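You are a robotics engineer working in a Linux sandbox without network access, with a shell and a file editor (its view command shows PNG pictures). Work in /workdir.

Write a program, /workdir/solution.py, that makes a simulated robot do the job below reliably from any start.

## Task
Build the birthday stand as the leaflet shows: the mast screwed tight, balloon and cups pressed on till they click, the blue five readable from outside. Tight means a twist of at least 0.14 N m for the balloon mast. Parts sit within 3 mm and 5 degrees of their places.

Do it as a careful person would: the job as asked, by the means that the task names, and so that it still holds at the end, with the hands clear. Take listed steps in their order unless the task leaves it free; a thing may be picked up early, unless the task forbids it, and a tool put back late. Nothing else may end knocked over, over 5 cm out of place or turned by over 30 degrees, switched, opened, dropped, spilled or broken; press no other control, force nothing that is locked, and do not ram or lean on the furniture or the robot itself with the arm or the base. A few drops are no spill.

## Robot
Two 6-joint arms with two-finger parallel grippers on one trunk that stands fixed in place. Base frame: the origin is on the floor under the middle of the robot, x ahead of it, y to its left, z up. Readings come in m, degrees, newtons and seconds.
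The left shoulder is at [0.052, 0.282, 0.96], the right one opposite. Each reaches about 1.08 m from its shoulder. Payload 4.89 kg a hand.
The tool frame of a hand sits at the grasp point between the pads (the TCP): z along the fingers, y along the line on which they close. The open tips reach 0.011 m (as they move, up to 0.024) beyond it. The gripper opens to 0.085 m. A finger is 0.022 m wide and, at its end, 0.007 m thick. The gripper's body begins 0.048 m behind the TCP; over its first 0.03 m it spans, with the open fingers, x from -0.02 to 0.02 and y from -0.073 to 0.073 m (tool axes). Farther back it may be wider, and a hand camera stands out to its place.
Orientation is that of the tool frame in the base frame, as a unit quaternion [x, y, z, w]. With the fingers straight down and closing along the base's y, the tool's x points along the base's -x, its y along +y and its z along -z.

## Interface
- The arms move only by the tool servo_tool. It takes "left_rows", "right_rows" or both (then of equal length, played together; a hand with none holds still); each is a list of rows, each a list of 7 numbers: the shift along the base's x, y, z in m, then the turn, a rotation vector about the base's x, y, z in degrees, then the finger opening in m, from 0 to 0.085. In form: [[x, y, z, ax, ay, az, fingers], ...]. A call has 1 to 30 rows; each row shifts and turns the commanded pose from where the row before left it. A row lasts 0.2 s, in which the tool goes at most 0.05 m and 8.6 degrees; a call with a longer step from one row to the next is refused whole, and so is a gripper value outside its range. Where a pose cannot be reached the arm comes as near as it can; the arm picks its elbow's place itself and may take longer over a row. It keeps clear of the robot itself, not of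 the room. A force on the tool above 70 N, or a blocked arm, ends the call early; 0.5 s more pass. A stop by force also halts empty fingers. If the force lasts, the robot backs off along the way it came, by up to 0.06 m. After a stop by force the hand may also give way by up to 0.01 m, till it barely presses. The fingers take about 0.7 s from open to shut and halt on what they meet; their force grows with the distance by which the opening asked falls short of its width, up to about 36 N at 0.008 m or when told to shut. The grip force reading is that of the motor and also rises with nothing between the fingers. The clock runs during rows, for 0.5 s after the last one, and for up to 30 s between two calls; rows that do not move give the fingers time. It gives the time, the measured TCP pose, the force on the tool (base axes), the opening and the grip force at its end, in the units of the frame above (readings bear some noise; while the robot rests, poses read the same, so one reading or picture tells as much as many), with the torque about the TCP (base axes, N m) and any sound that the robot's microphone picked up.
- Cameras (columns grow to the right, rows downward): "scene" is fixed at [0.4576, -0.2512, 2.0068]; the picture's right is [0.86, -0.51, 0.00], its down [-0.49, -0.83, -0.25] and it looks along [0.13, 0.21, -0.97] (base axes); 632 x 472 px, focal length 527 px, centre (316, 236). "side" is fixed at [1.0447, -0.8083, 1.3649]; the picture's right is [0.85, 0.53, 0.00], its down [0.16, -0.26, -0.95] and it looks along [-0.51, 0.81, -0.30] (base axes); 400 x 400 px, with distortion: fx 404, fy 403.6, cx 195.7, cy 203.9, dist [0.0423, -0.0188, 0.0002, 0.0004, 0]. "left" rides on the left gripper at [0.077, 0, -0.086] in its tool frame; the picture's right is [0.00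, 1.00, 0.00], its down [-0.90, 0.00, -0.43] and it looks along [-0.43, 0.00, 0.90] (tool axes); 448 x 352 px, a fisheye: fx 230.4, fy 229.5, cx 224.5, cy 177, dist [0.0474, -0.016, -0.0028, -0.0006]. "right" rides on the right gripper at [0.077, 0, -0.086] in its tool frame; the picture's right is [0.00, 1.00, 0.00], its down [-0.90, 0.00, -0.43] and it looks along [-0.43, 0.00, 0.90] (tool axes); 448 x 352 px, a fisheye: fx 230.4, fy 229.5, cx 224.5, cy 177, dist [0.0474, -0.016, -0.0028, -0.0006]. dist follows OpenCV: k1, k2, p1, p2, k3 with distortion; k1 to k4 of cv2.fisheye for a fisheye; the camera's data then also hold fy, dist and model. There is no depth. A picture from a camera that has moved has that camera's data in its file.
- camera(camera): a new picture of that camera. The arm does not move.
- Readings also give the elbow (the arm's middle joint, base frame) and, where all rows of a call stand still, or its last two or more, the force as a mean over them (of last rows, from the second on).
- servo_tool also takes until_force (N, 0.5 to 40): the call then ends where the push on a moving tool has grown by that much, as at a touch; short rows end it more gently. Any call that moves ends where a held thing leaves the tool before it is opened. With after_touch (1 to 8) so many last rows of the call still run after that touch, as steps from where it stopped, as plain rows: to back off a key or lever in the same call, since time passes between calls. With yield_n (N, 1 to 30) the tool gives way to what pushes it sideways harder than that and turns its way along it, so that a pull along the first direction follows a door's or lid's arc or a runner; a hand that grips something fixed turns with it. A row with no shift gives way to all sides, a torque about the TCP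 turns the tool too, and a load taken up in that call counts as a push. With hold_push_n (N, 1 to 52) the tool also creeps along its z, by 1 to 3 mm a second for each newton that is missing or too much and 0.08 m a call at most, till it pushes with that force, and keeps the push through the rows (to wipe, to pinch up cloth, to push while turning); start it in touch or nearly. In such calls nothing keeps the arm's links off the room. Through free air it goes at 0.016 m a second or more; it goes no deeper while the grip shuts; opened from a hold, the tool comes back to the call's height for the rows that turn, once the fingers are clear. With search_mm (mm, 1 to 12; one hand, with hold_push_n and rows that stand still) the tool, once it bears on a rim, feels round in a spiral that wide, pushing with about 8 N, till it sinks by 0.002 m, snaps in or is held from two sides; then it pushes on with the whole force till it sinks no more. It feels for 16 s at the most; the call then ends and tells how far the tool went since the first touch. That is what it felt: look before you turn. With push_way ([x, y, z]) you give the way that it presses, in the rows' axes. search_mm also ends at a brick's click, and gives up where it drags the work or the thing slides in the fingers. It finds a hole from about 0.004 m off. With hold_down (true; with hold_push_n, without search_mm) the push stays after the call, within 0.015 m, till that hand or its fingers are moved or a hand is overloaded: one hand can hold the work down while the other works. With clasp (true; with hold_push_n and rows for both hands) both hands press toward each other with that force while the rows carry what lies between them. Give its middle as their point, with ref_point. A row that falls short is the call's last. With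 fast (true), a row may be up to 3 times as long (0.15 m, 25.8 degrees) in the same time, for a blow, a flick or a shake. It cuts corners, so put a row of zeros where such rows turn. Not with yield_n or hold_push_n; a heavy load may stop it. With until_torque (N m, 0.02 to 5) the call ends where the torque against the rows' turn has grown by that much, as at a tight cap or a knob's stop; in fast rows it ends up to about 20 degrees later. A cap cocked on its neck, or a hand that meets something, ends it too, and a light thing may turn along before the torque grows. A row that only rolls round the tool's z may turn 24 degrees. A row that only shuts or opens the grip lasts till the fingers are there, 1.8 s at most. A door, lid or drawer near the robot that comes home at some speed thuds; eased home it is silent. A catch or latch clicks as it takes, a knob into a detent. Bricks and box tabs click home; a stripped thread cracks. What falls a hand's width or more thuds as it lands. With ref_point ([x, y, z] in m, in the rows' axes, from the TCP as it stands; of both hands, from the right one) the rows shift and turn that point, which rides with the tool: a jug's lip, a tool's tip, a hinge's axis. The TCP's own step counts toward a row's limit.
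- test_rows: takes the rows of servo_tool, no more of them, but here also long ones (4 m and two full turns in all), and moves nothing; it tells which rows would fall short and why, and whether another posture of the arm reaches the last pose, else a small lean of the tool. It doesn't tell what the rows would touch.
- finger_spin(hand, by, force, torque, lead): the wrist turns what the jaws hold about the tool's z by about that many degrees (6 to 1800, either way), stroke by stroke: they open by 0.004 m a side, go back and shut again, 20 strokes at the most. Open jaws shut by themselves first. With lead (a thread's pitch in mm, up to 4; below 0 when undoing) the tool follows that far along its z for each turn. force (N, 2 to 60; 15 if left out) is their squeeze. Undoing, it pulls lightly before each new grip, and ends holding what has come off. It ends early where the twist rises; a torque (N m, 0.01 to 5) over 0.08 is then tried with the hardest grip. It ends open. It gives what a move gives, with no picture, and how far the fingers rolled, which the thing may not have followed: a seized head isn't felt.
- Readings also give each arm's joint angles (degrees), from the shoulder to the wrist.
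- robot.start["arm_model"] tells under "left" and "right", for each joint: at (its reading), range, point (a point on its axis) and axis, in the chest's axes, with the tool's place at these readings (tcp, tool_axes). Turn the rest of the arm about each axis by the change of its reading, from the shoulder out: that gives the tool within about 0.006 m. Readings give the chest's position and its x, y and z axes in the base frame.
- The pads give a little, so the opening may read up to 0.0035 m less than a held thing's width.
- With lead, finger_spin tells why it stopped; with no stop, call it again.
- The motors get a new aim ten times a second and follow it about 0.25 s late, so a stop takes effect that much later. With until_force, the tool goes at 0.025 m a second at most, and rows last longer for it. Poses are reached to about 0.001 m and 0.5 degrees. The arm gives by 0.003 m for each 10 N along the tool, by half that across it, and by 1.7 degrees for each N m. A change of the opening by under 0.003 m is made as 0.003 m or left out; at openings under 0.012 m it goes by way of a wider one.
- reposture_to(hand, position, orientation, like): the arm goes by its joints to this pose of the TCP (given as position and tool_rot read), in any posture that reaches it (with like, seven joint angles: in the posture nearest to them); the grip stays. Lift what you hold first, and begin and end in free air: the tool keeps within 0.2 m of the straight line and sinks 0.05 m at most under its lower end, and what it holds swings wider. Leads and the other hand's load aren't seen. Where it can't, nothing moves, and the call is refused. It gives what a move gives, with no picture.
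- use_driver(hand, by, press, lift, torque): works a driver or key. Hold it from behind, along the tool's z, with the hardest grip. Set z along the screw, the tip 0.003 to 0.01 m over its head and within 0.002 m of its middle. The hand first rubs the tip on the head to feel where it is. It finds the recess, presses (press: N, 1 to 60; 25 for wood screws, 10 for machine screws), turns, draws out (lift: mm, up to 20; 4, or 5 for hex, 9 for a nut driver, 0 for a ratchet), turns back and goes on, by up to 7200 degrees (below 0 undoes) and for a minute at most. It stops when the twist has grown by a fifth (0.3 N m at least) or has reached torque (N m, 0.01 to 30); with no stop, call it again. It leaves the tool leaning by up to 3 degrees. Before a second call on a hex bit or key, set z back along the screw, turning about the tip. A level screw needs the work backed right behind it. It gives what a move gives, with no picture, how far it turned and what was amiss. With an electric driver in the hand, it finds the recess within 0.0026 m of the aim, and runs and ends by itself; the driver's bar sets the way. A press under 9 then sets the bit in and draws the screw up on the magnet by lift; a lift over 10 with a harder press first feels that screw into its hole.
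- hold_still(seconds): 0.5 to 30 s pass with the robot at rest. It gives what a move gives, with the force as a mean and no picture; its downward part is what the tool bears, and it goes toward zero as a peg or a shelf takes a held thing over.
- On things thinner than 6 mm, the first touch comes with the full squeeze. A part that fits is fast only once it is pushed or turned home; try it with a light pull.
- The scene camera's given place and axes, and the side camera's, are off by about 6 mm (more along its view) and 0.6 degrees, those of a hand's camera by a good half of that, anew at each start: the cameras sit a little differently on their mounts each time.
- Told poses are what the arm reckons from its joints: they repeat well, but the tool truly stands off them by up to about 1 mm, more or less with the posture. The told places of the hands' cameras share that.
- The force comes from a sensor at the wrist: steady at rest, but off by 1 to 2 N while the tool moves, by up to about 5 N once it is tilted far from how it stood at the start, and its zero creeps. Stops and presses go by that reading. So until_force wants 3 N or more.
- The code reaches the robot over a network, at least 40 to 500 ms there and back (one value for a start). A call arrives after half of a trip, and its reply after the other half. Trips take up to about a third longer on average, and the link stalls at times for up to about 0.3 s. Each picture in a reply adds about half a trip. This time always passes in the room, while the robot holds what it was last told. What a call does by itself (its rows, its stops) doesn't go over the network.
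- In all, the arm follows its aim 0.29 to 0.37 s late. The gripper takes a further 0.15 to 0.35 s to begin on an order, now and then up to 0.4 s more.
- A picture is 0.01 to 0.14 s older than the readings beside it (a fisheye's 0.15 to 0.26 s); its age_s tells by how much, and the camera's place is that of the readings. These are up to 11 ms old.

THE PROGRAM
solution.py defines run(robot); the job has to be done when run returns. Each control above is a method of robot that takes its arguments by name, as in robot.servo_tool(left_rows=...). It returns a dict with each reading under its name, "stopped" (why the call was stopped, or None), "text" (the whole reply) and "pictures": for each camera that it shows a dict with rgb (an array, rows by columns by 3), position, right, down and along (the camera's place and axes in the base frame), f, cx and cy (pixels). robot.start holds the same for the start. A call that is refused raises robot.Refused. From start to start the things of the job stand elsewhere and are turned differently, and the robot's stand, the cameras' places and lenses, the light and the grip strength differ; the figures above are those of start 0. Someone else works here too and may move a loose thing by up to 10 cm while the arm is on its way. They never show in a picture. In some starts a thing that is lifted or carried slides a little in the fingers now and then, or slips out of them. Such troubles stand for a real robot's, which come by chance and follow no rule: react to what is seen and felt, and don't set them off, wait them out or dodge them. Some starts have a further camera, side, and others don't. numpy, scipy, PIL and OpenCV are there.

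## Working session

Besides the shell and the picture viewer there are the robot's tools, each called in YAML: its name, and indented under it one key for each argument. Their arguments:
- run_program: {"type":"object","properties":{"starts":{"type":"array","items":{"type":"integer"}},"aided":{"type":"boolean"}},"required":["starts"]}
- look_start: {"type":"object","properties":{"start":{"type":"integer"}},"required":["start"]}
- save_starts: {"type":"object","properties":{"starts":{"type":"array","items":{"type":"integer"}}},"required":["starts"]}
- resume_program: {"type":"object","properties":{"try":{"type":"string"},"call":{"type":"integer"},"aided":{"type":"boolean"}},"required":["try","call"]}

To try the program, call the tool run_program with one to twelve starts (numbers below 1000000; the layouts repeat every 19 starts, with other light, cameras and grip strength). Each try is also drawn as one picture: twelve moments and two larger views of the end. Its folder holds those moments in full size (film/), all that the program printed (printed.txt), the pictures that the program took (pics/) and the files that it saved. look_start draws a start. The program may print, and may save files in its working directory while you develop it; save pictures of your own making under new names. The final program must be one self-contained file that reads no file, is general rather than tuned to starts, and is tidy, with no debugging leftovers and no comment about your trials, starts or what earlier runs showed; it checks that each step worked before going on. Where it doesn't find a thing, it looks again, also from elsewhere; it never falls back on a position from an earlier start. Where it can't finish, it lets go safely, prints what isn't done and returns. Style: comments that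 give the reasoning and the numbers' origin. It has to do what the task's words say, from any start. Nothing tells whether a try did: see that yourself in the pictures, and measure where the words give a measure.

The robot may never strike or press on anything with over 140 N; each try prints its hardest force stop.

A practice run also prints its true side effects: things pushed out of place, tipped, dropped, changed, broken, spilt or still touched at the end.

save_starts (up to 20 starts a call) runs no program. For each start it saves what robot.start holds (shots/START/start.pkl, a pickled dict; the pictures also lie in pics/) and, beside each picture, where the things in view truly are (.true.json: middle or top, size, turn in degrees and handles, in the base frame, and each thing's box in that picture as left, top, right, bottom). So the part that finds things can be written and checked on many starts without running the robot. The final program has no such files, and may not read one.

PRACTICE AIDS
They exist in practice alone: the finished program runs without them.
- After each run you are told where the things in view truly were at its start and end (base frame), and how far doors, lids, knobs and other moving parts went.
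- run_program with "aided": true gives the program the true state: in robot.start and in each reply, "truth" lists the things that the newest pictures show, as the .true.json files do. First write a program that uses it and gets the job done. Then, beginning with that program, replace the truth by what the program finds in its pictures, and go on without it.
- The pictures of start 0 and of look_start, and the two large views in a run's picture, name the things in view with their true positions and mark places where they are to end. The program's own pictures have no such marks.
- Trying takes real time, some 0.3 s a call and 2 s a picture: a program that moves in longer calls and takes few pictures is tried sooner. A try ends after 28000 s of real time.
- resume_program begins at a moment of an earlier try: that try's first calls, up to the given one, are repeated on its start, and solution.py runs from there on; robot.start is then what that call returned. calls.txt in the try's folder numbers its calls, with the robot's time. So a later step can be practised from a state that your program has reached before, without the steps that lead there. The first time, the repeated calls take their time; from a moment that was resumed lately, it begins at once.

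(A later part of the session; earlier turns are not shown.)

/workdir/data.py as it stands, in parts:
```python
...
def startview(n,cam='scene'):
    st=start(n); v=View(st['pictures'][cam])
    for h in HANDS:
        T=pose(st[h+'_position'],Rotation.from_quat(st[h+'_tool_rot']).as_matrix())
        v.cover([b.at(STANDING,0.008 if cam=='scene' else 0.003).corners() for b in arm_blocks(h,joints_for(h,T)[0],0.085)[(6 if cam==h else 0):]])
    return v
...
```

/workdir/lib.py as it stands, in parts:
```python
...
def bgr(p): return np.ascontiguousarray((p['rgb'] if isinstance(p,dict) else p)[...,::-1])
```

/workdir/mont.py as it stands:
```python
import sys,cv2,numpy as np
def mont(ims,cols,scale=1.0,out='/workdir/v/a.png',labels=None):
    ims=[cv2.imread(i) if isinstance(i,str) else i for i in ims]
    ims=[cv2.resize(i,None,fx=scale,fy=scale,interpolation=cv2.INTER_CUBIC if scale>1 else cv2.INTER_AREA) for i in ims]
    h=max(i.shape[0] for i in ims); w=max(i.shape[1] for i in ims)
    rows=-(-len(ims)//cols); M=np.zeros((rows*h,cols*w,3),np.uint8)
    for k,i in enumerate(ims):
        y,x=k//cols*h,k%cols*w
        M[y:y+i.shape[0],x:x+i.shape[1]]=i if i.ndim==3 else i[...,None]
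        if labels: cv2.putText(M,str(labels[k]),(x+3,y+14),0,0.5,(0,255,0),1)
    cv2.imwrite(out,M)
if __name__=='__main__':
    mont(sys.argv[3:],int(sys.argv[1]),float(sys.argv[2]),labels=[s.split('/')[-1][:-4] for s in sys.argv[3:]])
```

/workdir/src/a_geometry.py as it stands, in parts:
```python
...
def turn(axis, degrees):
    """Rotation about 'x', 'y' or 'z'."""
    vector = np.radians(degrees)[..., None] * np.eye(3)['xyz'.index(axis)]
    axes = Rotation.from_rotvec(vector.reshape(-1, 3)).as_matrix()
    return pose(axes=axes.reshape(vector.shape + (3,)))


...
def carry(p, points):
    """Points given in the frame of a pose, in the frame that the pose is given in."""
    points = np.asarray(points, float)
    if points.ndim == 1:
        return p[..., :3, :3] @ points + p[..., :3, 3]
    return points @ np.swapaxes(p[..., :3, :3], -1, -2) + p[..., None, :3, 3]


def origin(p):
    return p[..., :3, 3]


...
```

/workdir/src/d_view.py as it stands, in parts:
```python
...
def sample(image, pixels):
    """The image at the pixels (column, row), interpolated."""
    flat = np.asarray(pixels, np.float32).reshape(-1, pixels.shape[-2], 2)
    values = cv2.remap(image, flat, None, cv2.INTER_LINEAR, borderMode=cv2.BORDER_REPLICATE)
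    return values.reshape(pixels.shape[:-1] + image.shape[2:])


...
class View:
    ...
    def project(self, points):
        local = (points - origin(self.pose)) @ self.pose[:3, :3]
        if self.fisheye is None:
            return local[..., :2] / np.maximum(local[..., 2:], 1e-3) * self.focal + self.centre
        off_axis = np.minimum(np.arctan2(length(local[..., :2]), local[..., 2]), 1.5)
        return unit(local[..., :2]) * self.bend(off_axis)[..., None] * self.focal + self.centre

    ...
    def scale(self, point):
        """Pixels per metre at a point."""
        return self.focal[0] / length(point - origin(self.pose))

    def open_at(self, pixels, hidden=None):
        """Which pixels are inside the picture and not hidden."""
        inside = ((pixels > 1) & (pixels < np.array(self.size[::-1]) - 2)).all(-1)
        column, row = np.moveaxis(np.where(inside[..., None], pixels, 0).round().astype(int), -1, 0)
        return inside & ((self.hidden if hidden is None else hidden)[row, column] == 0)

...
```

```bash
cd /workdir; cat src/f_table.py src/g_arms.py; cat lib.py data.py fake.py
```

```text
# ---------------------------------------------------------------------------------------------
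# What is known of the table
# ---------------------------------------------------------------------------------------------

LEAST_SCORE = 0.42                          # real parts overlap their outline by 0.5 to 0.9, stray patches by less
FRONT_OF_ROBOT = 0.26                       # nearer than this, pictures show the robot's own frame


class Table:
    """The stand, the leaflet, the racks and the parts, as last seen."""

    def __init__(self, level):
        self.level = level
        self.stand = None                   # pose of the middle of its top
        self.leaflet = None
        self.racks = {}
        self.loose = []
        self.mounted = []                   # in the stand's frame

    def ground(self, kind, p):
        """The height on which a part at about this pose rests: table, stand, rack, or a rack's hole."""
        middle = carry(p, kind.middle)
        if kind.grips and length(middle[:2] - origin(self.stand)[:2]) < STAND_RADIUS:
            return self.level + STAND_HEIGHT
        if kind.grips and any(rack.blocks()[0].distance(np.r_[middle[:2], self.level + 0.01]) < 0
                              for rack in self.racks.values()):
            return self.level + (RACK_FLOOR if p[2, 2] > 0.9 else RACK_HEIGHT)
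        return self.level

    def parts(self, without=None):
        """Loose and mounted parts in the base frame."""
        return ([part for part in self.loose if part is not without]
                + [Part(part.kind, self.stand @ part.pose) for part in self.mounted if part is not without])

    def blocks(self, without=None):
        """Everything to keep clear of. What only the scene camera has placed is given more room."""
        stand = [drum(STAND_RADIUS / MM, -STAND_HEIGHT / MM, 0), drum(4, 0, 12)]
        return ([block.at(self.stand) for block in stand] + self.leaflet.blocks(pad=12 * MM)
                + [block for rack in self.racks.values() for block in rack.blocks()]
                + [block for part in self.loose if part is not without for block in part.blocks(pad=2 * MM)]
                + [block for part in self.mounted if part is not without for block in part.blocks(self.stand)])

    def hidden(self, view, point, without=None):
        """The pixels in which something nearer may hide a thing at the point."""
        eye = origin(view.pose)
        canvas = view.hidden.copy()
        for part in self.parts(without):
            if length(part.middle - eye) < length(point - eye):
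                view.cover(part.pieces(), canvas)
        return cv2.dilate(canvas, np.ones((3, 3), np.uint8))

    def region(self, view, middle, radius):
        """The pixels that show the table within a radius of a point."""
        rows, columns = np.indices(view.size)[:, ::2, ::2]
        spots = view.on_level(np.stack([columns, rows], -1), self.level + 0.02)
        inside = (length(spots[..., :2] - middle[:2]) < radius) & (spots[..., 0] > FRONT_OF_ROBOT)
        return cv2.resize(inside.astype(np.uint8), view.size[::-1], interpolation=cv2.INTER_NEAREST) > 0

    def stand_marks(self, view, near=None):
        """Sightings of the stand's empty holes and of the parts fixed to it, those near a point counting most."""
        taken = [origin(part.pose)[:2] for part in self.mounted]
        marks = ([hole for hole in HOLES if all(length(origin(hole.pose)[:2] - spot) > 0.01 for spot in taken)]
                 + [part for part in self.mounted if part.kind is not CANDLE])
        sightings = []
        for mark in marks:
            middle = carry(self.stand, mark.middle)
            weight = 1.0 if near is None else 0.25 + 2 * np.exp(-length(middle - near) / 0.04)
            sightings.append(Sighting(view, mark, self.hidden(view, middle, mark), weight))
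        return sightings

    def fit_stand(self, view, near=None, reaches=(6, 4, 2, 2)):
        """The stand's pose as the edges in a picture have it, and how well they agree."""
        sightings = self.stand_marks(view, near)
        placed = lambda step: self.stand @ nudge([step[0], step[1], 0, 0, 0, step[2]])
        step, quality, count = fit_edges(sightings, lambda step: [placed(step)] * len(sightings),
                                         [5 * MM, 5 * MM, np.radians(2)], reaches)
        return placed(step), quality if count > 25 else 0.0

    def find_leaflet(self, view):
        """Finds the leaflet, unless it still is where it was."""
        if self.leaflet is not None and slide(view, self.leaflet, view.hidden, (3, 2)).score > 0.45:
            return
        region = self.region(view, origin(self.stand), 0.6)
        fits = []
        for patch in detect(view, LEAFLET, view.hidden, region, self.ground, self.level, 2):
            # Glare beside it can pull the overlap askew, so its edges choose among the headings.
            for facing in heading(patch.middle - origin(self.stand)) - 90 + np.arange(-60, 61, 10):
                guess = match(view, view.shown['leaflet'], view.hidden, LEAFLET, [turn('z', facing)],
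                              patch.middle, 0.15, self.ground)
                if guess.score > 0.55:
                    fits.append(slide(view, guess, view.hidden, (20, 12, 6, 3, 2)))
        self.leaflet = max((fit for fit in fits if fit.score > 0.35), key=lambda fit: fit.score, default=self.leaflet)

    def find_racks(self, view):
        """Seeks each rack under the parts that come in it, or where it last was."""
        hidden = view.cover([piece for part in self.parts() for piece in part.pieces()], view.hidden.copy())
        for kind, tenants in zip(RACKS, ((CANDLE,), (STAR, HEART))):
            seeds = [part.middle for part in self.loose if part.kind in tenants]
            seeds = [self.racks[kind].middle] if kind in self.racks else [np.median(seeds, axis=0)] if seeds else []
            for seed in seeds:
                rough = match_any_way(view, view.shown['rack'], hidden, kind, seed, self.ground)
                if rough.score > 0.55:
                    self.racks[kind] = slide(view, rough, hidden, (4, 3, 2))

    def spot(self, view, wanted, middle, radius):
        """Loose parts in a region of a picture, at most as many of each kind as are wanted."""
        hidden = view.hidden.copy()
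        view.cover([piece for part in self.mounted for piece in part.pieces(self.stand)], hidden)
        hidden = cv2.dilate(hidden, np.ones((5, 5), np.uint8))
        region = self.region(view, middle, radius)
        rivals = []
        for kind in (kind for kind, count in wanted.items() if count):
            for rough in detect(view, kind, hidden, region, self.ground, self.level, 10):
                if rough.score > 0.3:       # a real part has both the colour and the edges; glare has no edges
                    fit = slide(view, rough, hidden, (3, 2))
                    rivals.append(Part(kind, fit.pose, np.sqrt(rough.score * fit.score)))
        found, claimed = [], np.zeros(view.size, np.uint8)
        for part in sorted(rivals, key=lambda part: -part.score):      # kinds of like colour: the better fit wins
            own = view.cover(part.pieces(), np.zeros(view.size, np.uint8))
            if (part.score > LEAST_SCORE and (own & claimed).sum() < 0.5 * own.sum()
                    and sum(other.kind is part.kind for other in found) < wanted[part.kind]):
                found.append(part)
                claimed |= own
        return found


# ---------------------------------------------------------------------------------------------
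# Moving the arms
# ---------------------------------------------------------------------------------------------

# Swung outward and high, the arms hide nothing on the table from the scene camera.
PARKED = np.array([-30.0, -15, 75, 60, 90, 0])
# How far a point of the arm or hand moves at most for a turn of each joint, m per radian.
LEVERS = np.array([0.9, 0.9, 0.6, 0.35, 0.25, 0.11])
TRANSIT_GAP = 14 * MM                       # room kept on a long move, where the arm lags and cuts corners
TRANSIT_HEIGHT = 70 * MM                    # clears loose parts even where someone has moved them


def stride(a, b):
    return np.radians(np.abs(a - b)) @ LEVERS


def between(a, b, count):
    """Poses evenly along the straight way from a to b, both included."""
    share = np.linspace(0, 1, count)[:, None]
    spin = Rotation.from_matrix(b[:3, :3] @ a[:3, :3].T).as_rotvec()
    return pose(origin(a) + share * (origin(b) - origin(a)), Rotation.from_rotvec(share * spin).as_matrix() @ a[:3, :3])


def arm_blocks(hand, q, opening):
    tool, rods = arm_at(hand, q)
    return [rod(*r) for r in rods] + [block.at(tool) for block in gripper_blocks(opening)]


class Shape:
    """One arm with a given opening and load, as padded points whose clearance can be asked."""

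    def __init__(self, hand, opening, load=None):
        self.hand = hand
        self.points, self.pads = gripper_points(round(opening, 3))
        if load is not None:
            self.points = np.r_[self.points, carry(load.pose, load.kind.skin)]
            self.pads = np.r_[self.pads, np.zeros(len(load.kind.skin))]

    def at(self, q):
        tool, rods = arm_at(self.hand, q)
        share = np.linspace(0, 1, 8)[:, None]
        links = [a[..., None, :] + share * (b - a)[..., None, :] for a, b, _ in rods]
        return (np.concatenate([carry(tool, self.points)] + links, -2),
                np.r_[self.pads, np.repeat([radius for _, _, radius in rods], len(share))])

    def room(self, tools, blocks, table):
        """Least distance to the blocks and to the table, over tool poses that must all be reached."""
        q, slack = joints_for(self.hand, tools)
        if slack.min() < 0:
            return -np.inf, -np.inf
        points, pads = self.at(q)
        return gaps(points, pads, blocks).min(), (points[..., 2] - pads).min() - table


def find_route(shape, start, goal, blocks, table):
    """Joint postures to pass on the way to the goal: the shortest clear chain of straight joint moves."""
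    def clear(a, b):
        q = np.linspace(a, b, int(stride(a, b) / 0.022) + 2)
        points, pads = shape.at(q)
        hand = points[:, :len(shape.points)]
        gone = np.r_[0, np.cumsum(length(np.diff(hand, axis=0)).mean(1))]
        # An end may lie closer to things than a long move should; the demand grows from there.
        for room, wanted, slope in ((hand[..., 2].min(1) - table, TRANSIT_HEIGHT, 0.5),
                                    ((points[..., 2] - pads).min(1) - table, TRANSIT_GAP, 0.1),
                                    (gaps(points, pads, blocks), TRANSIT_GAP, 0.1)):
            need = np.full(len(q), wanted)
            if a is start:
                need = np.minimum(need, room[0] - 1.5 * MM + slope * np.maximum(gone - 0.02, 0))
            if b is goal:
                need = np.minimum(need, room[-1] - 1.5 * MM + slope * np.maximum(gone[-1] - gone - 0.02, 0))
            if (room < need).any():
                return False
        return True

    stops = [PARKED]
    for end, other in ((start, goal), (goal, start)):
        tool = arm_at(shape.hand, end)[0]
        ways = [UP * h for h in (0.03, 0.06, 0.1, 0.15, 0.22)] + [-z_axis(tool) * h for h in (0.04, 0.09)]
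        q, slack = joints_for(shape.hand, pose(ways) @ tool)
        raised = [end - lift * np.array([0, 1, 0, 1, 0, 0]) for lift in (10, 20, 30)]
        stops += list(q[slack > 0]) + raised + [np.r_[r[:3], other[3:]] for r in raised]
    scatter = np.random.default_rng(0).normal(size=(60, 6)) * [20, 10, 15, 20, 20, 40]
    stops += list(np.linspace(start, goal, 60) + scatter - [0, 15, 0, 15, 0, 0])
    nodes = [start, goal] + [np.clip(q, JOINT_LOW, JOINT_HIGH) for q in stops]
    queue, reached = [(0.0, 0.0, [0])], set()
    while queue:
        _, cost, path = heapq.heappop(queue)
        here = nodes[path[-1]]
        if path[-1] in reached or (len(path) > 1 and not clear(nodes[path[-2]], here)):
            continue
        if here is goal:
            return [nodes[i] for i in path[1:]]
        reached.add(path[-1])
        for i in set(range(len(nodes))) - reached:
            further = cost + stride(here, nodes[i]) + 0.1       # each stop costs about as long as 0.1 m
            heapq.heappush(queue, (further + stride(nodes[i], goal), further, path + [i]))
    return None


class Arms:
    """The robot's controls in terms of poses, with what each hand was last told and holds."""

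    def __init__(self, robot):
        self.robot = robot
        self.reading = robot.start
        self.order = {hand: min(self.width(hand), 0.085) for hand in HANDS}
        self.load = dict.fromkeys(HANDS)

    def tool(self, hand):
        return pose(self.reading[hand + '_position'], Rotation.from_quat(self.reading[hand + '_tool_rot']).as_matrix())

    def joints(self, hand):
        return joints_for(hand, self.tool(hand))[0]

    def width(self, hand):
        return self.reading[hand + '_gripper_width']

    def force(self, hand):
        return np.array(self.reading[hand + '_force'])

    def blocks(self, hand):
        return arm_blocks(hand, self.joints(hand), self.width(hand))

    def call(self, control, **arguments):
        try:
            self.reading = getattr(self.robot, control)(**arguments)
        except self.robot.Refused as refusal:
            raise Setback(f'{control} was refused: {refusal}') from refusal
        return self.reading

    def play(self, hand, steps, **options):
        """Runs rows (shift and rotation vector); tells whether they ran to their end."""
        rows = [[*map(float, step), float(self.order[hand])] for step in steps]
        for first in range(0, len(rows), 30):
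            if self.call('servo_tool', **{hand + '_rows': rows[first:first + 30]}, **options)['stopped']:
                return False
        return True

    def rest(self, hand, rows=2, **options):
        return self.play(hand, np.zeros((rows, 6)), **options)

    def set_fingers(self, hand, opening):
        self.order[hand] = opening
        self.rest(hand, 1)

    def follow(self, hand, path, pace, **options):
        """Follows path(count), a list of poses, with as few rows as the pace (m a row) allows."""
        count = 2
        while True:
            poses = path(count)
            shifts = np.diff(origin(poses), axis=0)
            spins = Rotation.from_matrix((poses[1:] @ inverse(poses[:-1]))[:, :3, :3]).as_rotvec(degrees=True)
            excess = max(length(shifts).max() / pace, length(spins).max() / 8.3)    # a row may turn 8.6 degrees
            if excess <= 1:
                return self.play(hand, np.c_[shifts, spins], **options)
            count = max(count + 1, int((count - 1) * min(excess, 4)) + 1)

    def line(self, hand, goal, pace=0.02, **options):
        here = self.tool(hand)
        return self.follow(hand, lambda count: between(here, goal, count), pace, **options)

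    def shift(self, hand, way, pace=0.02, **options):
        return self.line(hand, pose(way) @ self.tool(hand), pace, **options)

    def travel(self, hand, goal, blocks, table, opening=None):
        """Moves to the joint posture `goal` round the blocks and the other arm, opening on the way."""
        start = self.joints(hand)
        if opening is not None:
            self.order[hand] = opening
        if stride(start, goal) < 3 * MM:
            return
        shape = Shape(hand, max(self.width(hand), self.order[hand]), self.load[hand])
        route = find_route(shape, start, goal, blocks + self.blocks(OTHER[hand]), table)
        if route is None:
            raise Setback(f'no clear way for the {hand} arm')
        for stop in route:
            here = self.joints(hand)
            if not self.follow(hand, lambda count: arm_at(hand, np.linspace(here, stop, count))[0], 0.045):
                raise Setback(f'the {hand} arm was stopped on its way: {self.reading["stopped"]}')

import glob,sys,pickle,json
for _f in sorted(glob.glob('/workdir/src/[a-z]_*.py')):
    exec(compile(open(_f).read(),_f,'exec'))
from mont import mont
np.set_printoptions(precision=3,suppress=True,linewidth=170)
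def bgr(p): return np.ascontiguousarray((p['rgb'] if isinstance(p,dict) else p)[...,::-1])
from lib import *
def start(n): return pickle.load(open(f'/workdir/shots/{n}/start.pkl','rb'))
def things(n,cam=None):
    T={}
    for f in sorted(glob.glob(f'/workdir/shots/{n}/pics/*{cam or ""}.true.json')):
        for t in json.load(open(f))['things']: T[(t['name'],tuple(t['centre']))]=t
    return list(T.values())
NAMES={'birthday stand':'stand','birthday candle':'candle','wooden five':'five','wooden heart':'heart','wooden star':'star','candle cup':'cup','balloon mast':'mast','wooden balloon':'balloon'}
def standof(n):
    t=[t for t in things(n) if 'stand' in t['name']][0]
    return pose(np.r_[t['centre'][:2],0.996])@turn('z',t['yaw'])
def startview(n,cam='scene'):
    st=start(n); v=View(st['pictures'][cam])
    for h in HANDS:
        T=pose(st[h+'_position'],Rotation.from_quat(st[h+'_tool_rot']).as_matrix())
        v.cover([b.at(STANDING,0.008 if cam=='scene' else 0.003).corners() for b in arm_blocks(h,joints_for(h,T)[0],0.085)[(6 if cam==h else 0):]])
    return v
def evid(v,names):
    pal={'balloon':(255,0,200),'five':(255,120,0),'heart':(0,0,255),'candle':(200,170,255),'star':(0,255,0),'cup':(0,160,255),'mast':(255,255,255),'leaflet':(120,120,120),'rack':(40,70,130),'hole':(255,255,0),'mark':(255,255,255)}
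    im=np.zeros(v.size+(3,),np.float32)
    for k in names: e=v.shown[k][...,None]; im=im*(1-e)+e*pal[k]
    im[v.hidden>0]=im[v.hidden>0]*0.3+(0,50,0)
    return im.astype(np.uint8)
def drawpart(im,v,part,frame=STANDING,sc=1,col=(0,255,0),corner=(0,0),hidden=None):
    p,_=outline(v,part.pieces(frame),np.zeros(v.size,np.uint8) if hidden is None else hidden)
    for u in v.project(p):
        x,y=((u-corner+0.5)*sc-0.5).round().astype(int)
        if 0<=y<im.shape[0] and 0<=x<im.shape[1]: im[y,x]=col
def crop(v,mid,half,size,parts=(),gamma=1):
    c=np.round(v.project(mid)-half); sc=size/(2*half)
    M=np.array([[sc,0,-c[0]*sc+0.5*sc-0.5],[0,sc,-c[1]*sc+0.5*sc-0.5]]); im=cv2.warpAffine(bgr(v.rgb.astype(np.uint8)),M,(size,size),flags=cv2.INTER_CUBIC)
    for p in parts: drawpart(im,v,p,sc=sc,corner=c)
    return im
from lib import *
class Fake:
    """kinematic stand-in for dry runs"""
    class Refused(Exception): pass
    def __init__(s,n):
        s.start=pickle.load(open(f'/workdir/shots/{n}/start.pkl','rb')); s.r=dict(s.start); s.t=0; s.calls=0
    def servo_tool(s,**k):
        s.r=dict(s.r); s.calls+=1
        for h in HANDS:
            for row in k.get(h+'_rows',[]):
                assert np.linalg.norm(row[:3])<=0.05 and np.linalg.norm(row[3:6])<=8.6 and 0<=row[6]<=0.085,row
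                s.r[h+'_position']=np.array(s.r[h+'_position'])+row[:3]
                s.r[h+'_tool_rot']=(Rotation.from_rotvec(row[3:6],degrees=True)*Rotation.from_quat(s.r[h+'_tool_rot'])).as_quat()
                s.r[h+'_gripper_width']=row[6]; s.t+=0.2
        s.t+=0.7; s.r['stopped']=None; s.r['t']=s.t
        return s.r
if __name__=='__main__':
    import time
    for n in range(19):
        f=Fake(n); a=Arms(f); t=time.time()
        for h in HANDS: a.travel(h,PARKED,[],0.97)
        print(n,f.calls,round(f.t,1),round(time.time()-t,2),end=' | ')
```

```bash
cd /workdir; ls runs exp v | head -150; cat /tmp/t6.py; cat /tmp/t8.py; cat mont.py; cat exp/base0.py; cat exp/cal1.py
```

```text
exp:
base0.py
cal0.py
cal1.py
cal2.py
cam.py
e1.py
e2.py
e3.py
e4.py
e5.py
e6.py
e7.py
e8.py
fix.py
kin.py
p0.py

runs:
002_start18
003_start0
004_start0
005_start0
006_start0
007_start0
008_start0
009_start0
010_start0
011_start0
011_start1
011_start10
011_start11
011_start2
011_start3
011_start4
011_start5
011_start6
011_start7
011_start8
011_start9

v:
a.png
b.png
m0.png
m12.png
m18.png
m6.png
import sys,time; sys.path[:0]=['/workdir']
from data import *
import collections
W={MAST:1,BALLOON:1,CUP:5,STAR:1,HEART:1,FIVE:1,CANDLE:5}
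cam=sys.argv[1]; bad=[]; sc=collections.defaultdict(list); er=collections.defaultdict(list); tt=[]
for n in range(59):
    v=startview(n,cam); S=standof(n); tb=Table(0.97); tb.stand=S; v.read_colours(origin(S)-0.026*UP)
    F=find_stand(v,origin(S),0.03)
    if F is not None:
        tb.stand=F; F,q=tb.fit_stand(v); sc['stand'].append(q)
        if q>0.4: v.pose=pose(origin(S)-origin(F))@v.pose; er['standyaw'].append(abs(heading((inverse(S)@F)[:3,0])))
    tb.stand=S; t0=time.time()
    if cam=='scene': tb.find_leaflet(v); LL=tb.leaflet; pickle.dump(LL.pose,open(f'/tmp/leaf{n}.pkl','wb'))
    else: tb.leaflet=Part(LEAFLET,pickle.load(open(f'/tmp/leaf{n}.pkl','rb')))
    v.cover([b.at(STANDING,0.004).skin(0.05) for b in [box((-215,-3,-1),(215,305,0)).at(tb.leaflet.pose@turn('x',60))]])
    tb.loose=tb.spot(v,W,origin(S),0.55); tb.find_racks(v); tt.append(time.time()-t0)
    if cam=='scene': pickle.dump({i:tb.racks[k].pose for i,k in enumerate(RACKS) if k in tb.racks},open(f'/tmp/racks{n}.pkl','wb')); pickle.dump([(p.kind.name,p.pose) for p in tb.loose],open(f'/tmp/loose{n}.pkl','wb'))
    if len(tb.racks)<2 and cam=='scene': print(n,'racks',len(tb.racks))
    T=[t for t in things(n) if 'stand' not in t['name']]; used=set()
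    for p in tb.loose:
        c=[(length(np.array(t['centre'])[:2]-p.middle[:2]),i) for i,t in enumerate(T) if NAMES[t['name']]==p.kind.name]
        d,i=min(c)
        if d<0.025 and i not in used:
            used.add(i); sc[p.kind.name].append(p.score); er[p.kind.name].append(d*1000)
            if abs(p.pose[2,2]-p.kind.rests[0][2,2])>0.1: bad.append((n,'rest '+p.kind.name,v,p.middle,[p]))
        else: bad.append((n,'FALSE %s %.2f'%(p.kind.name,p.score),v,p.middle,[p]))
    for i,t in enumerate(T):
        ring=v.project(np.array(t['centre'])+circle(0.02,8))
        if i not in used and v.open_at(ring).all(): bad.append((n,'miss '+NAMES[t['name']],v,np.array(t['centre']),[]))
for k in sc: print(k,len(sc[k]),np.percentile(sc[k],[0,5,50]),np.percentile(er[k],[50,95,100]) if er[k] else '')
print('yaw',np.percentile(er['standyaw'],[50,95,100]),'t',np.mean(tt),len(bad),collections.Counter(' '.join(b[1].split()[:2]) for b in bad))
bad=bad[:48]
if bad: mont([crop(v,m,35,180,ps) for n,s,v,m,ps in bad],8,1,labels=[f'{b[0]} {b[1]}' for b in bad])
import sys,time; sys.path[:0]=['/workdir']
from data import *
S=pickle.load(open('runs/004_start0/shots.pkl','rb'))
x=np.load('/tmp/corr0.npy'); trim=nudge(x[:6])
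tb=Table(0.97); tb.stand=pose(x[6:9])@turn('z',np.degrees(x[9])); tb.racks={RACKS[i]:Part(RACKS[i],p) for i,p in pickle.load(open('/tmp/racks0.pkl','rb')).items()}
T={NAMES[t['name']]:t for t in things(0)}
ims=[]
for i,k,c in [(8,CUP,[0.485,-0.093,0.985]),(9,CUP,[0.485,-0.093,0.985]),(10,FIVE,None),(11,HEART,None),(12,STAR,None),(13,MAST,None),(14,BALLOON,None),(15,CANDLE,[0.391,0.056,1.021])]:
    c=np.array(c or T[k.name]['centre']); v=View(S[i]['pic'],trim); tool=v.told@inverse(HAND_CAMERA)
    v.cover([b.at(tool).skin(0.015) for b in gripper_blocks(0.085)]); v.read_colours(c); t0=time.time()
    r=detect(v,k,v.hidden,tb.region(v,c,0.05),tb.ground,0.97,2)[0]
    f=settle([v],r,[v.hidden],pose(r.middle),[0.005,0.005,0.002,3,3,10])
    print(k.name,'%.2f %.2f'%(r.score,f.score),origin(f.pose),f.middle,c,z_axis(f.pose),round(heading(f.pose[:3,0])),T[k.name]['yaw'],round(time.time()-t0,2))
    half=1.5*k.radius*v.scale(c); ims.append(crop(v,f.middle,half,440,[f]))
    w=View(dict(S[i]['pic'],rgb=evid(v,[k.name])[...,::-1]),trim); ims.append(crop(w,f.middle,half,440,[f]))
mont(ims,4,0.8)
import sys,cv2,numpy as np
def mont(ims,cols,scale=1.0,out='/workdir/v/a.png',labels=None):
    ims=[cv2.imread(i) if isinstance(i,str) else i for i in ims]
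    ims=[cv2.resize(i,None,fx=scale,fy=scale,interpolation=cv2.INTER_CUBIC if scale>1 else cv2.INTER_AREA) for i in ims]
    h=max(i.shape[0] for i in ims); w=max(i.shape[1] for i in ims)
    rows=-(-len(ims)//cols); M=np.zeros((rows*h,cols*w,3),np.uint8)
    for k,i in enumerate(ims):
        y,x=k//cols*h,k%cols*w
        M[y:y+i.shape[0],x:x+i.shape[1]]=i if i.ndim==3 else i[...,None]
        if labels: cv2.putText(M,str(labels[k]),(x+3,y+14),0,0.5,(0,255,0),1)
    cv2.imwrite(out,M)
if __name__=='__main__':
    mont(sys.argv[3:],int(sys.argv[1]),float(sys.argv[2]),labels=[s.split('/')[-1][:-4] for s in sys.argv[3:]])
import numpy as np, pickle, time, cv2
from scipy.spatial.transform import Rotation as Rot
DOWN=np.array([[-1.,0,0],[0,1,0],[0,0,-1]])
def rz(d): return Rot.from_euler('z',d,degrees=True).as_matrix()
def ry(d): return Rot.from_euler('y',d,degrees=True).as_matrix()
def rx(d): return Rot.from_euler('x',d,degrees=True).as_matrix()
class B:
    def __init__(s,robot):
        s.r=robot; s.last=robot.start; s.shots=[]; s.w={'left':0.085,'right':0.085}
    def pose(s,h): return np.array(s.last[h+'_position']),Rot.from_quat(s.last[h+'_tool_rot']).as_matrix()
    def call(s,name,**k):
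        r=getattr(s.r,name)(**k)
        if 'left_position' in r: s.last=r
        return r
    def go(s,h,p,R=None,w=None,step=0.045,astep=8,**k):
        p0,R0=s.pose(h)
        if R is None: R=R0
        if w is not None: s.w[h]=w
        d=np.array(p)-p0; rv=Rot.from_matrix(R@R0.T).as_rotvec(degrees=True)
        n=int(max(1,np.ceil(np.linalg.norm(d)/step),np.ceil(np.linalg.norm(rv)/astep)))
        rows=[[*(d/n),*(rv/n),s.w[h]]]*n
        rows=[[float(x) for x in r] for r in rows]
        while rows:
            r=s.call('servo_tool',**{h+'_rows':rows[:30]},**k); rows=rows[30:]
            if r['stopped']: print('STOP',r['stopped'][:90]); break
        return r
    def shot(s,c,tag=''):
        r=s.call('camera',camera=c); p=r['pictures'][c]
        s.shots.append(dict(tag=tag,cam=c,pic=p,read={k:v for k,v in r.items() if k!='pictures'}))
        return p
    def save(s): pickle.dump(s.shots,open('shots.pkl','wb'))
import sys; sys.path[:0]=['/workdir','/workdir/exp']
from dv import *; from cam import *
from scipy.optimize import least_squares
from scipy.ndimage import map_coordinates
np.set_printoptions(precision=2,suppress=True,linewidth=150)
S=shots('runs/004_start0'); V=[View(s['pic']) for s in S[:8]]
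obs=pickle.load(open('/tmp/obs.pkl','rb'))
ang=np.array([-126,-54,18,90,162,-90,54,126.])
def H(x,k): 
    a=np.radians(ang[k])+x[9]; return np.array([x[6]+x[10]*np.cos(a),x[7]+x[10]*np.sin(a),x[8]])
def f(x):
    for v in V: v.set(x[:6])
    return np.concatenate([V[i].project(H(x,np.argmin(abs(ang-a))))-uv for i,a,uv,_ in obs])
x0=np.r_[np.zeros(6),0.69,0.016,0.992,np.radians(43),0.092]
r=least_squares(f,x0,loss='soft_l1',f_scale=0.3,x_scale=0.001); x=r.x
print(x[:3]*1000,np.degrees(x[3:6]),x[6:9]*1000,np.degrees(x[9]),x[10]*1000,np.std(r.fun)); 
print(np.sqrt(np.diag(np.linalg.inv(r.jac.T@r.jac)))*0.2*1000)
print(r.fun.reshape(-1,2).T)
print('areas',[np.mean([o[3] for o in obs if np.argmin(abs(ang-o[1]))==k]).round() for k in range(8)])
np.save('/tmp/corr0.npy',x)
# part profiles: resample on the plane through the axis that faces the camera
def grid(im,half,res,step=0.005):
    im=np.ascontiguousarray(im[...,::-1]); n=im.shape[0]; c=half/res
    for k in range(-20,21):
        u=int(round(c+k*step/res))
        if 0<=u<n:
            for j in range(-20,21):
                w=int(round(c+j*step/res))
                if 0<=w<n: cv2.circle(im,(u,w),2 if (k%2==0 and j%2==0) else 1,(0,255,0) if k and j else (255,255,0),-1)
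    return im
out=[]
def side(i,c,half,yaw=None):
    v=View(S[i]['pic'],x[:6]); d=np.array(c)-v.p
    a=np.arctan2(d[1],d[0])-np.pi/2 if yaw is None else np.radians(yaw)
    res=half/300
    out.append(grid(v.plane(c,[np.cos(a),np.sin(a),0],[0,0,1],half,res),half,res))
side(8,[0.485,-0.093,0.985],0.025)
n=lambda y:np.array([np.sin(np.radians(y)),-np.cos(np.radians(y)),0])*0.006
side(10,np.array([0.533,-0.152,1.005])+n(-55),0.04,-55)
side(11,np.array([0.727,-0.214,1.005])+n(-45),0.04,-45)
side(12,np.array([0.762,-0.178,1.005])+n(-45),0.04,-45)
side(15,[0.391,0.056,1.025],0.05)
side(7,[x[6],x[7],1.0],0.025)
mont(out,3)
```

View /workdir/start0/pics/000_scene.png

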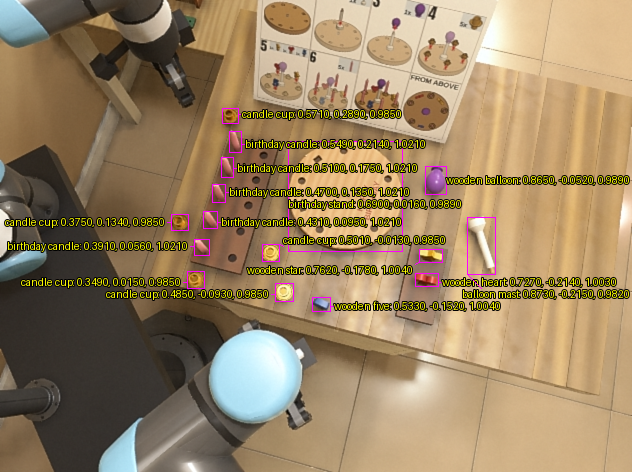

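View /workdir/start0/pics/000_side.png

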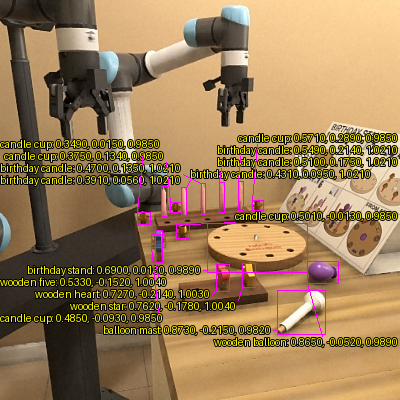

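```bash
cd /workdir; cat > /tmp/t9.py <<'E'
import sys; sys.path[:0]=['/workdir']
from data import *
ims=[];lab=[]
for n in range(57):
    v=startview(n); L=pickle.load(open(f'/tmp/leaf{n}.pkl','rb'))@turn('x',60)
    u,w=np.meshgrid(np.linspace(0.10,0.22,180),np.linspace(0.14,0.0,210))
    px=v.project(carry(L,np.stack([u,w,0*u],-1).reshape(-1,3))).reshape(210,180,2)
    ims.append((n%19,-v.open_at(px).mean()*v.scale(origin(L)),n,bgr(sample(v.rgb,px).astype(np.uint8))))
ims.sort(key=lambda t:t[:3]); out=ims[::3]
mont([o[3] for o in out],7,1,labels=[o[2] for o in out])
E
python3 /tmp/t9.py
```

```text
(no output)
```

View /workdir/v/a.png

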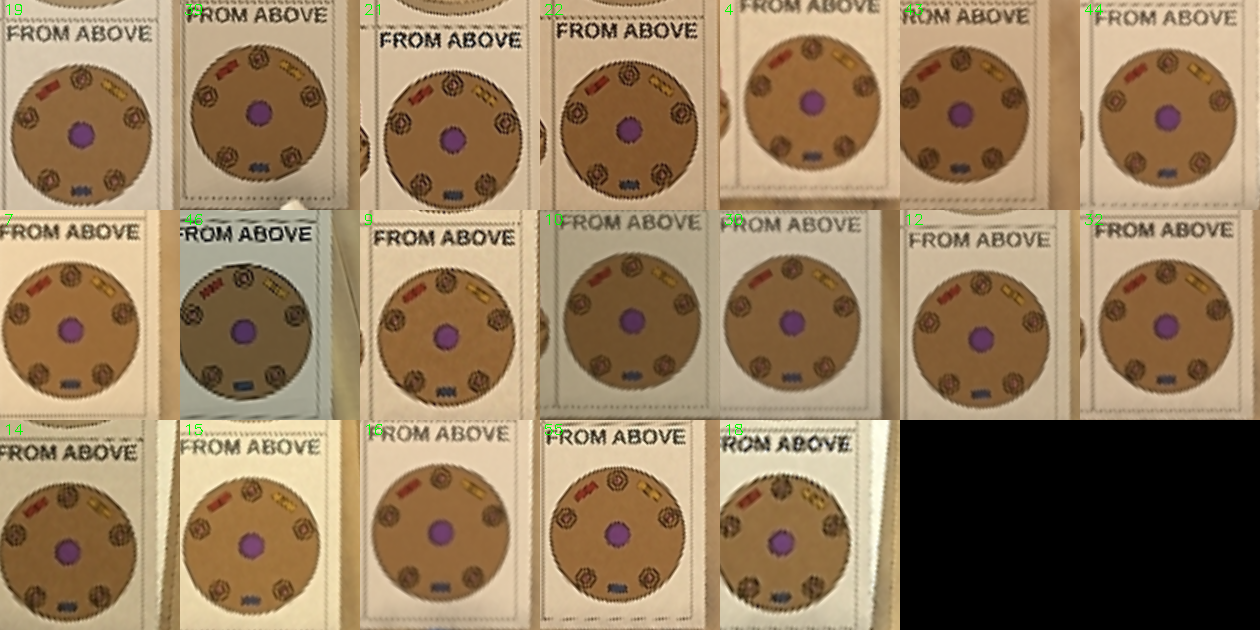

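```bash
cd /workdir; for f in e3 e5 e7 e8; do echo "#### $f"; cat exp/$f.py | cut -c1-230; done; cat last.sh; ls runs/010_start0 runs/011_start0
```

```text
#### e3
def run(robot):
    b=B(robot); h='right'
    b.go('left',[0.35,0.45,1.3])
    C=np.array([0.6894,0.0166,0.9955]); hole=lambda a:C+0.092*np.array([np.cos(np.radians(a+42.83)),np.sin(np.radians(a+42.83)),0])
    # commanded or measured?
    b.go(h,[0.6,-0.2,1.1],w=0.019); b.go(h,[0.6,-0.2,1.0])
    show('touch',b.go(h,[0.6,-0.2,0.985],step=0.002,until_force=4),h)
    show('still',still(b,h),h)
    for dz in (-0.003,-0.003,0,0.003,0.003,0.003):
        show('dz %g'%dz,b.call('servo_tool',right_rows=[[0,0,dz,0,0,0,0.019]]+[[0,0,0,0,0,0,0.019]]*2),h)
    b.go(h,[0.6,-0.2,1.1])
    for c,a,off in (([0.4840,-0.0924],162,[0,0,0]),([0.500,-0.0124],-126,[0.002,0.001,0])):
        b.go(h,[*c,1.08],DOWN,w=0.036); b.shot(h,'pre'); b.go(h,[*c,1.012],step=0.02)
        show('grip',still(b,h,1,w=0),h); b.shot(h,'in')
        b.go(h,[*c,1.08]); H=hole(a)+off
        b.go(h,[*H[:2],1.08]); show('above',b.go(h,[*H[:2],H[2]+0.042+0.003],step=0.02),h); b.shot(h,'above')
        show('touch',b.go(h,[*H[:2],H[2]+0.042-0.015],step=0.002,until_force=4),h)
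        show('search',still(b,h,3,hold_push_n=30,search_mm=4),h); b.shot(h,'pressed')
        show('still',still(b,h),h)
        p,_=b.pose(h); show('pull',b.go(h,p+[0,0,0.004],step=0.001,until_force=4),h)
        show('open',still(b,h,1,w=0.03),h); b.go(h,[*H[:2],1.1]); truth(b,'cup',h)
    # candle
    c=[0.3905,0.0565]; b.go(h,[0.6,-0.05,1.17]); b.go(h,[*c,1.17],w=0.03); b.go(h,[*c,1.11]); b.shot(h,'pre'); b.go(h,[*c,1.055],step=0.02)
    show('grip',still(b,h,1,w=0),h); b.shot(h,'in'); show('lift',b.go(h,[*c,1.085],step=0.005),h); b.go(h,[*c,1.17]); H=hole(162)
    b.go(h,[*H[:2],1.15]); b.go(h,[*H[:2],H[2]+0.018+0.08+0.003],step=0.02); b.shot(h,'above')
    show('touch',b.go(h,[*H[:2],H[2]+0.08-0.003],step=0.002,until_force=4),h)
    show('search',still(b,h,3,hold_push_n=10,search_mm=4),h); b.shot(h,'pressed')
    show('open',still(b,h,1,w=0.03),h); b.go(h,[*H[:2],1.17]); truth(b,'birthday candle',h)
    # five
    c=[0.532,-0.1515]; R=rz(-55+90)@rz(90)@DOWN; R=rz(-55)@DOWN
    b.go(h,[*c,1.15],R,w=0.03); b.go(h,[*c,1.09]); b.shot(h,'pre'); b.go(h,[*c,1.035],step=0.02)
    show('grip',still(b,h,1,w=0),h); b.shot(h,'in'); b.go(h,[*c,1.13]); H=hole(-90)
    b.go(h,[*H[:2],1.11],rz(42.83)@DOWN); b.go(h,[*H[:2],H[2]+0.065+0.003],step=0.02); b.shot(h,'above')
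    show('touch',b.go(h,[*H[:2],H[2]+0.065-0.02],step=0.002,until_force=4),h)
    show('search',still(b,h,3,hold_push_n=10,search_mm=4),h); b.shot(h,'pressed')
    show('open',still(b,h,1,w=0.03),h); b.go(h,[*H[:2],1.13]); truth(b,'five',h)
    b.save()
#### e5
def run(robot):
    b=B(robot); h='right'; g='left'; b.w[g]=0
    show('push',still(b,g,5,hold_push_n=5),g); truth(b,'mast')
    for i in range(7):
        r=b.call('finger_spin',hand=g,by=360,force=15,torque=0.2,lead=1.25); show('spin',r,g); print(r['left_joint angles'][-1]); truth(b,'mast'); truth(b,'stand')
        if i==0: print(r['text'][-400:])
#### e7
def yaw(b):
    return [(t['centre'][2],t['yaw']) for t in b.r.camera(camera='left')['truth'] if 'mast' in t['name']][0]
def run(robot):
    b=B(robot); g='left'; b.w[g]=0.0212
    p,R=b.pose(g); goj(b,g,p,rz(60)@R); b.w[g]=0; still(b,g,1); print(yaw(b)); out=[]
    for i,d in enumerate([-20]*5+[-4]*4+[-2]*22):
        r=b.call('servo_tool',left_rows=[[0,0,0,0,0,d,0]]+[[0,0,0,0,0,0,0]]*2)
        out.append((r['left_joint angles'][-1],r['left_wrist_torque'][2],yaw(b)[1]))
    print(out)
    for tq in (0.25,0.3,0.5):
        show('spin',b.call('finger_spin',hand=g,by=200,force=30,torque=tq),g); print(yaw(b)); truth(b,'stand')
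#### e8
def frame(z,y):
    z=unit(np.array(z,float)); y=np.array(y,float); y=unit(y-z*(y@z)); return np.stack([np.cross(y,z),y,z],-1)
def curve(b,h,n,dz=0.001):
    out=[]
    for i in range(n):
        r=b.call('servo_tool',**{h+'_rows':[[0,0,-dz,0,0,0,b.w[h]]]+[[0,0,0,0,0,0,b.w[h]]]*2})
        out.append('%.1f:%.1f%s'%(r[h+'_position'][2]*1000-1000,r[h+'_force'][2],r.get('heard','')))
        if r[h+'_force'][2]>32: break
    print(' '.join(out))
def run(robot):
    b=B(robot); h='right'; b.w[h]=0
    uin=np.array([0.906,0,-0.423]); C=np.array([0.6897,0.0165,0.996])
    R=rz(35)@ry(-65)@DOWN
    if (R@uin)[2]<0: R=R@rz(180)
    print(R@uin); at=lambda z:C+[0,0,z+0.0315]-0.014*R[:,2]
    print(ik(h,at(0.14),R))
    goj(b,h,at(0.16),R); b.go(h,at(0.116)); b.shot(h,'above'); b.shot('side'); truth(b,'wooden balloon')
    show('touch',b.go(h,at(0.098),step=0.002,until_force=4),h); truth(b,'wooden balloon')
    show('search',still(b,h,3,hold_push_n=8,search_mm=4,push_way=[0,0,-1]),h); b.shot(h,'pressed'); truth(b,'wooden balloon')
    show('open',still(b,h,1,w=0.06),h); truth(b,'wooden balloon')
    p,_=b.pose(h); b.go(h,p-0.06*R[:,2]); b.shot(h,'left it'); goj(b,h,[0.62,-0.03,1.22],R); goj(b,h,[0.66,0.0,1.21],rz(35)@ry(-10)@DOWN,w=0.0); R=b.pose(h)[1]
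    top=lambda z:C+[0,0,z]-0.024*R[:,2]
    b.go(h,top(0.175)); show('touch',b.go(h,top(0.15),step=0.002,until_force=4),h); curve(b,h,25); truth(b,'wooden balloon'); b.shot('side')
    b.go(h,top(0.19)); b.go(h,[0.6,-0.05,1.2])
    hole=lambda a:C+0.092*np.array([np.cos(np.radians(a+42.9)),np.sin(np.radians(a+42.9)),0])
    c=[0.4840,-0.0924]; b.go(h,[*c,1.08],DOWN,w=0.036); b.go(h,[*c,1.012],step=0.02); still(b,h,1,w=0); b.go(h,[*c,1.08]); H=hole(162)
    b.go(h,[*H[:2],1.08]); b.go(h,[*H[:2],H[2]+0.042+0.001],step=0.02); curve(b,h,35); truth(b,'cup',h)
    b.save()
ls -d /workdir/runs/* | tail -1
runs/010_start0:
calls.txt
film
film.png
pics
printed.txt
shots.pkl
solution.py

runs/011_start0:
film
film.png
pics
printed.txt
solution.py
```

```bash
cd /workdir; for r in 007 008 010; do echo "## $r"; cut -c1-200 runs/${r}_start0/printed.txt | head -50; done
```

```text
## 007
push t=37.8 [0.6899, 0.0167, 1.1044] F [1.3, 0.0, 5.7] T [0.04, -0.1, 0.01] w 0.0136 35.8 {}
   truth [([0.689, 0.016, 1.062], -40.0, 0)]
spin t=66.6 [0.6907, 0.0172, 1.1012] F [0.2, -0.1, 0.2] T [0.01, 0.03, 0.0] w 0.0212 0.0 {'fingers rolled': 360.0, 'strokes': 4}
-7.3
   truth [([0.69, 0.016, 1.055], -43.0, 0)]
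   truth [([0.69, 0.016, 0.989], 43.0, 0)]
 0.0]
right_force: [2.0, -0.6, -0.1]
right_mean force: [1.94, -0.79, -0.15]
right_wrist_torque: [0.08, 0.29, -0.01]
right_gripper_width: 0.04
right_grip_force: 0.1
right_joint angles: [-2.1, -6.9, 0.0, 88.0, 81.0, 89.5, -2.1]
right_elbow: [0.009, -0.411, 1.382]
chest position: [0.0002, -0.0001, 0.9598]
chest axes: [[1.0, 0.0, 0.0], [0.0, 1.0, 0.0], [0.0, 0.0, 1.0]]
fingers rolled: 360.0
strokes: 4
spin t=96.5 [0.6916, 0.0167, 1.1001] F [0.0, 0.2, 0.2] T [-0.02, 0.01, 0.0] w 0.0212 0.0 {'fingers rolled': 360.0, 'strokes': 4}
-7.5
   truth [([0.69, 0.016, 1.054], -43.0, 0)]
   truth [([0.69, 0.016, 0.989], 43.0, 0)]
spin t=125.8 [0.6912, 0.0169, 1.0987] F [0.3, 0.4, 0.1] T [-0.05, 0.06, 0.0] w 0.0212 0.0 {'fingers rolled': 360.0, 'strokes': 4}
-7.2
   truth [([0.69, 0.016, 1.053], -42.0, 0)]
   truth [([0.69, 0.016, 0.989], 43.0, 0)]
spin t=154.1 [0.6907, 0.017, 1.0984] F [0.3, 0.2, 0.1] T [-0.03, 0.05, 0.0] w 0.0212 0.0 {'stopped': 'the twist at the wrist rose to the torque asked for', 'fingers rolled': 126.0, 'strokes': 4}
-115.4
   truth [([0.69, 0.016, 1.052], -176.0, 0)]
   truth [([0.69, 0.016, 0.989], 43.0, 0)]
spin t=177.9 [0.6909, 0.017, 1.0987] F [0.2, 0.2, 0.0] T [-0.02, 0.04, 0.0] w 0.0212 0.0 {'stopped': 'the twist at the wrist rose to the torque asked for', 'fingers rolled': 47.0, 'strokes': 2}
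4.8
   truth [([0.69, 0.016, 1.052], -176.0, 0)]
   truth [([0.69, 0.016, 0.989], 43.0, 0)]
spin t=227.8 [0.6907, 0.0171, 1.0985] F [0.4, 0.3, 0.2] T [-0.05, 0.06, 0.0] w 0.0212 0.1 {'stopped': 'the twist at the wrist rose to the torque asked for', 'fingers rolled': 248.0, 'strokes': 6}
92.1
   truth [([0.69, 0.016, 1.052], -179.0, 0)]
   truth [([0.69, 0.016, 0.989], 43.0, 0)]
spin t=243.8 [0.6907, 0.017, 1.0984] F [0.0, 0.3, 0.1] T [-0.05, -0.01, 0.01] w 0.0212 0.0 {'stopped': 'the twist at the wrist rose to the torque asked for', 'fingers rolled': 56.0, 'strokes': 2}
92.3
   truth [([0.69, 0.016, 1.052], -179.0, 0)]
   truth [([0.69, 0.016, 0.989], 43.0, 0)]
## 008
[0.0, 0.0, -0.01, 0.01]
[(-116.1, 0.2, None), (-116.8, 0.19, None), (-118.2, 0.18, None), (-118.9, 0.14, None), (-119.9, 0.18, None), (-120.9, 0.15, None), (-122.2, 0.16, None), (-123.0, 0.13, None), (-126.2, 0.12, None), (-
   truth [([0.69, 0.016, 1.052], -176.0, 0)]
   truth [([0.69, 0.016, 0.989], 43.0, 0)]
grip t=193.4 [0.8602, -0.0587, 1.0033] F [0.0, -1.4, 0.1] T [0.19, 0.0, 0.08] w 0.0412 35.8 {}
axis in hand [ 9.06040271e-01  2.13808222e-16 -4.23191478e-01]
(array([  3.57179684,  -2.3835559 , 108.2154901 , 131.28370868,
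        40.67641775, 112.09784435]), np.float64(-0.31259173515206296))
in t=204.8 [0.5577, -0.0577, 1.1851] F [0.9, 10.0, 8.7] T [-0.82, 0.31, -0.24] w 0.0559 0.0 {}
take t=207.3 [0.558, -0.0573, 1.1843] F [0.5, 8.0, 7.2] T [0.0, 0.07, -0.07] w 0.04 35.9 {}
giver t=207.3 [0.557, -0.0727, 1.1753] F [-1.5, -9.6, -9.9] T [0.26, -0.29, 0.02] w 0.0412 36.0 {}
let t=208.6 [0.5569, -0.071, 1.1771] F [-1.7, -4.4, -5.0] T [0.5, -0.28, 0.0] w 0.0605 0.0 {}
STOP stopped in row 3 (left hand): the force on the tool changed by as much as was asked; the c
touch t=217.6 [0.6914, 0.0163, 1.1587] F [-0.2, 0.1, 1.2] T [-0.06, -0.1, 0.0] w 0.04 35.5 {'stopped': "stopped in row 3 (left hand): the force on the tool changed by as much as was asked; the command
   truth [([0.691, 0.015, 1.136], 149.0, 10)]
search t=228.3 [0.6908, 0.0169, 1.1051] F [-3.0, 2.2, 1.9] T [-0.02, 0.0, 0.02] w 0.0396 22.1 {'stopped': 'stopped in row 3 (left hand): it sank and bears again, or is held from two sides; the command
   truth [([0.69, 0.016, 1.123], 150.0, 0)]
open t=229.9 [0.6917, 0.0161, 1.104] F [-0.2, 0.2, 0.6] T [-0.02, -0.02, 0.02] w 0.06 0.1 {}
   truth [([0.69, 0.016, 1.123], 150.0, 0)]
## 010
[-3.89956331e-04 -2.73050362e-04  9.99882380e-01]
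(array([ 20.08377035,  17.19096576, 100.20679273, 181.63725759,
        76.50918199, 173.57678759]), np.float64(-0.17720142093499314))
   truth [([0.69, 0.017, 1.139], 124.0, 8)]
STOP stopped in row 4 (right hand): the force on the tool changed by as much as was asked; the 
touch t=204.7 [0.6795, 0.0086, 1.1472] F [-1.3, -1.3, -1.4] T [0.29, -0.41, 0.06] w 0.0412 35.3 {'stopped': "stopped in row 4 (right hand): the force on the tool changed by as much as was asked; the c
   truth [([0.689, 0.017, 1.136], 124.0, 8)]
search t=217.5 [0.6837, 0.0088, 1.1407] F [-0.4, -2.3, -3.2] T [0.33, -0.4, 0.2] w 0.0412 36.0 {'stopped': 'stopped in row 3 (right hand): it sank and bears again, or is held from two sides; the comma
   truth [([0.694, 0.016, 1.131], 122.0, 9)]
open t=220.0 [0.6833, 0.008, 1.1408] F [-0.5, -1.7, -3.4] T [0.34, -0.46, 0.18] w 0.0605 0.1 {}
   truth [([0.69, 0.017, 1.125], 120.0, 0)]
STOP stopped in row 12 (right hand): the force on the tool changed by as much as was asked; the
touch t=232.1 [0.6865, 0.0143, 1.1762] F [0.9, -1.2, 1.4] T [0.12, 0.14, 0.03] w 0.0 26.0 {'stopped': "stopped in row 12 (right hand): the force on the tool changed by as much as was asked; the comman
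176.1:2.9 176.0:4.7 175.9:6.2 175.0:6.4snap 175.0:8.2 174.9:10.0 174.9:11.7 174.9:13.7 174.9:15.8 174.8:17.3 174.8:18.8 174.8:20.8 174.8:22.4 174.9:24.0 174.9:25.6 174.8:27.6 174.8:29.5 174.8:30.9 174
   truth [([0.69, 0.016, 1.123], 120.0, 0)]
37.6:0.5 36.9:1.1 35.6:0.1 35.1:2.0 35.0:3.0 34.2:3.0 33.9:4.6 32.8:5.3 30.7:3.7 30.3:5.3 30.2:5.7 29.8:7.0 29.4:9.1 29.2:9.5 28.7:11.7 28.2:13.1 28.2:13.9 24.1:8.1snap 24.1:9.8 24.1:11.7 24.1:13.2 24
   truth [([0.501, -0.013, 0.985], 125.0, 0), ([0.571, 0.289, 0.985], 2.0, 0), ([0.375, 0.134, 0.985], 155.0, 0), ([0.349, 0.015, 0.985], 149.0, 0), ([0.607, -0.022, 0.997], -36.0, 0)]
```

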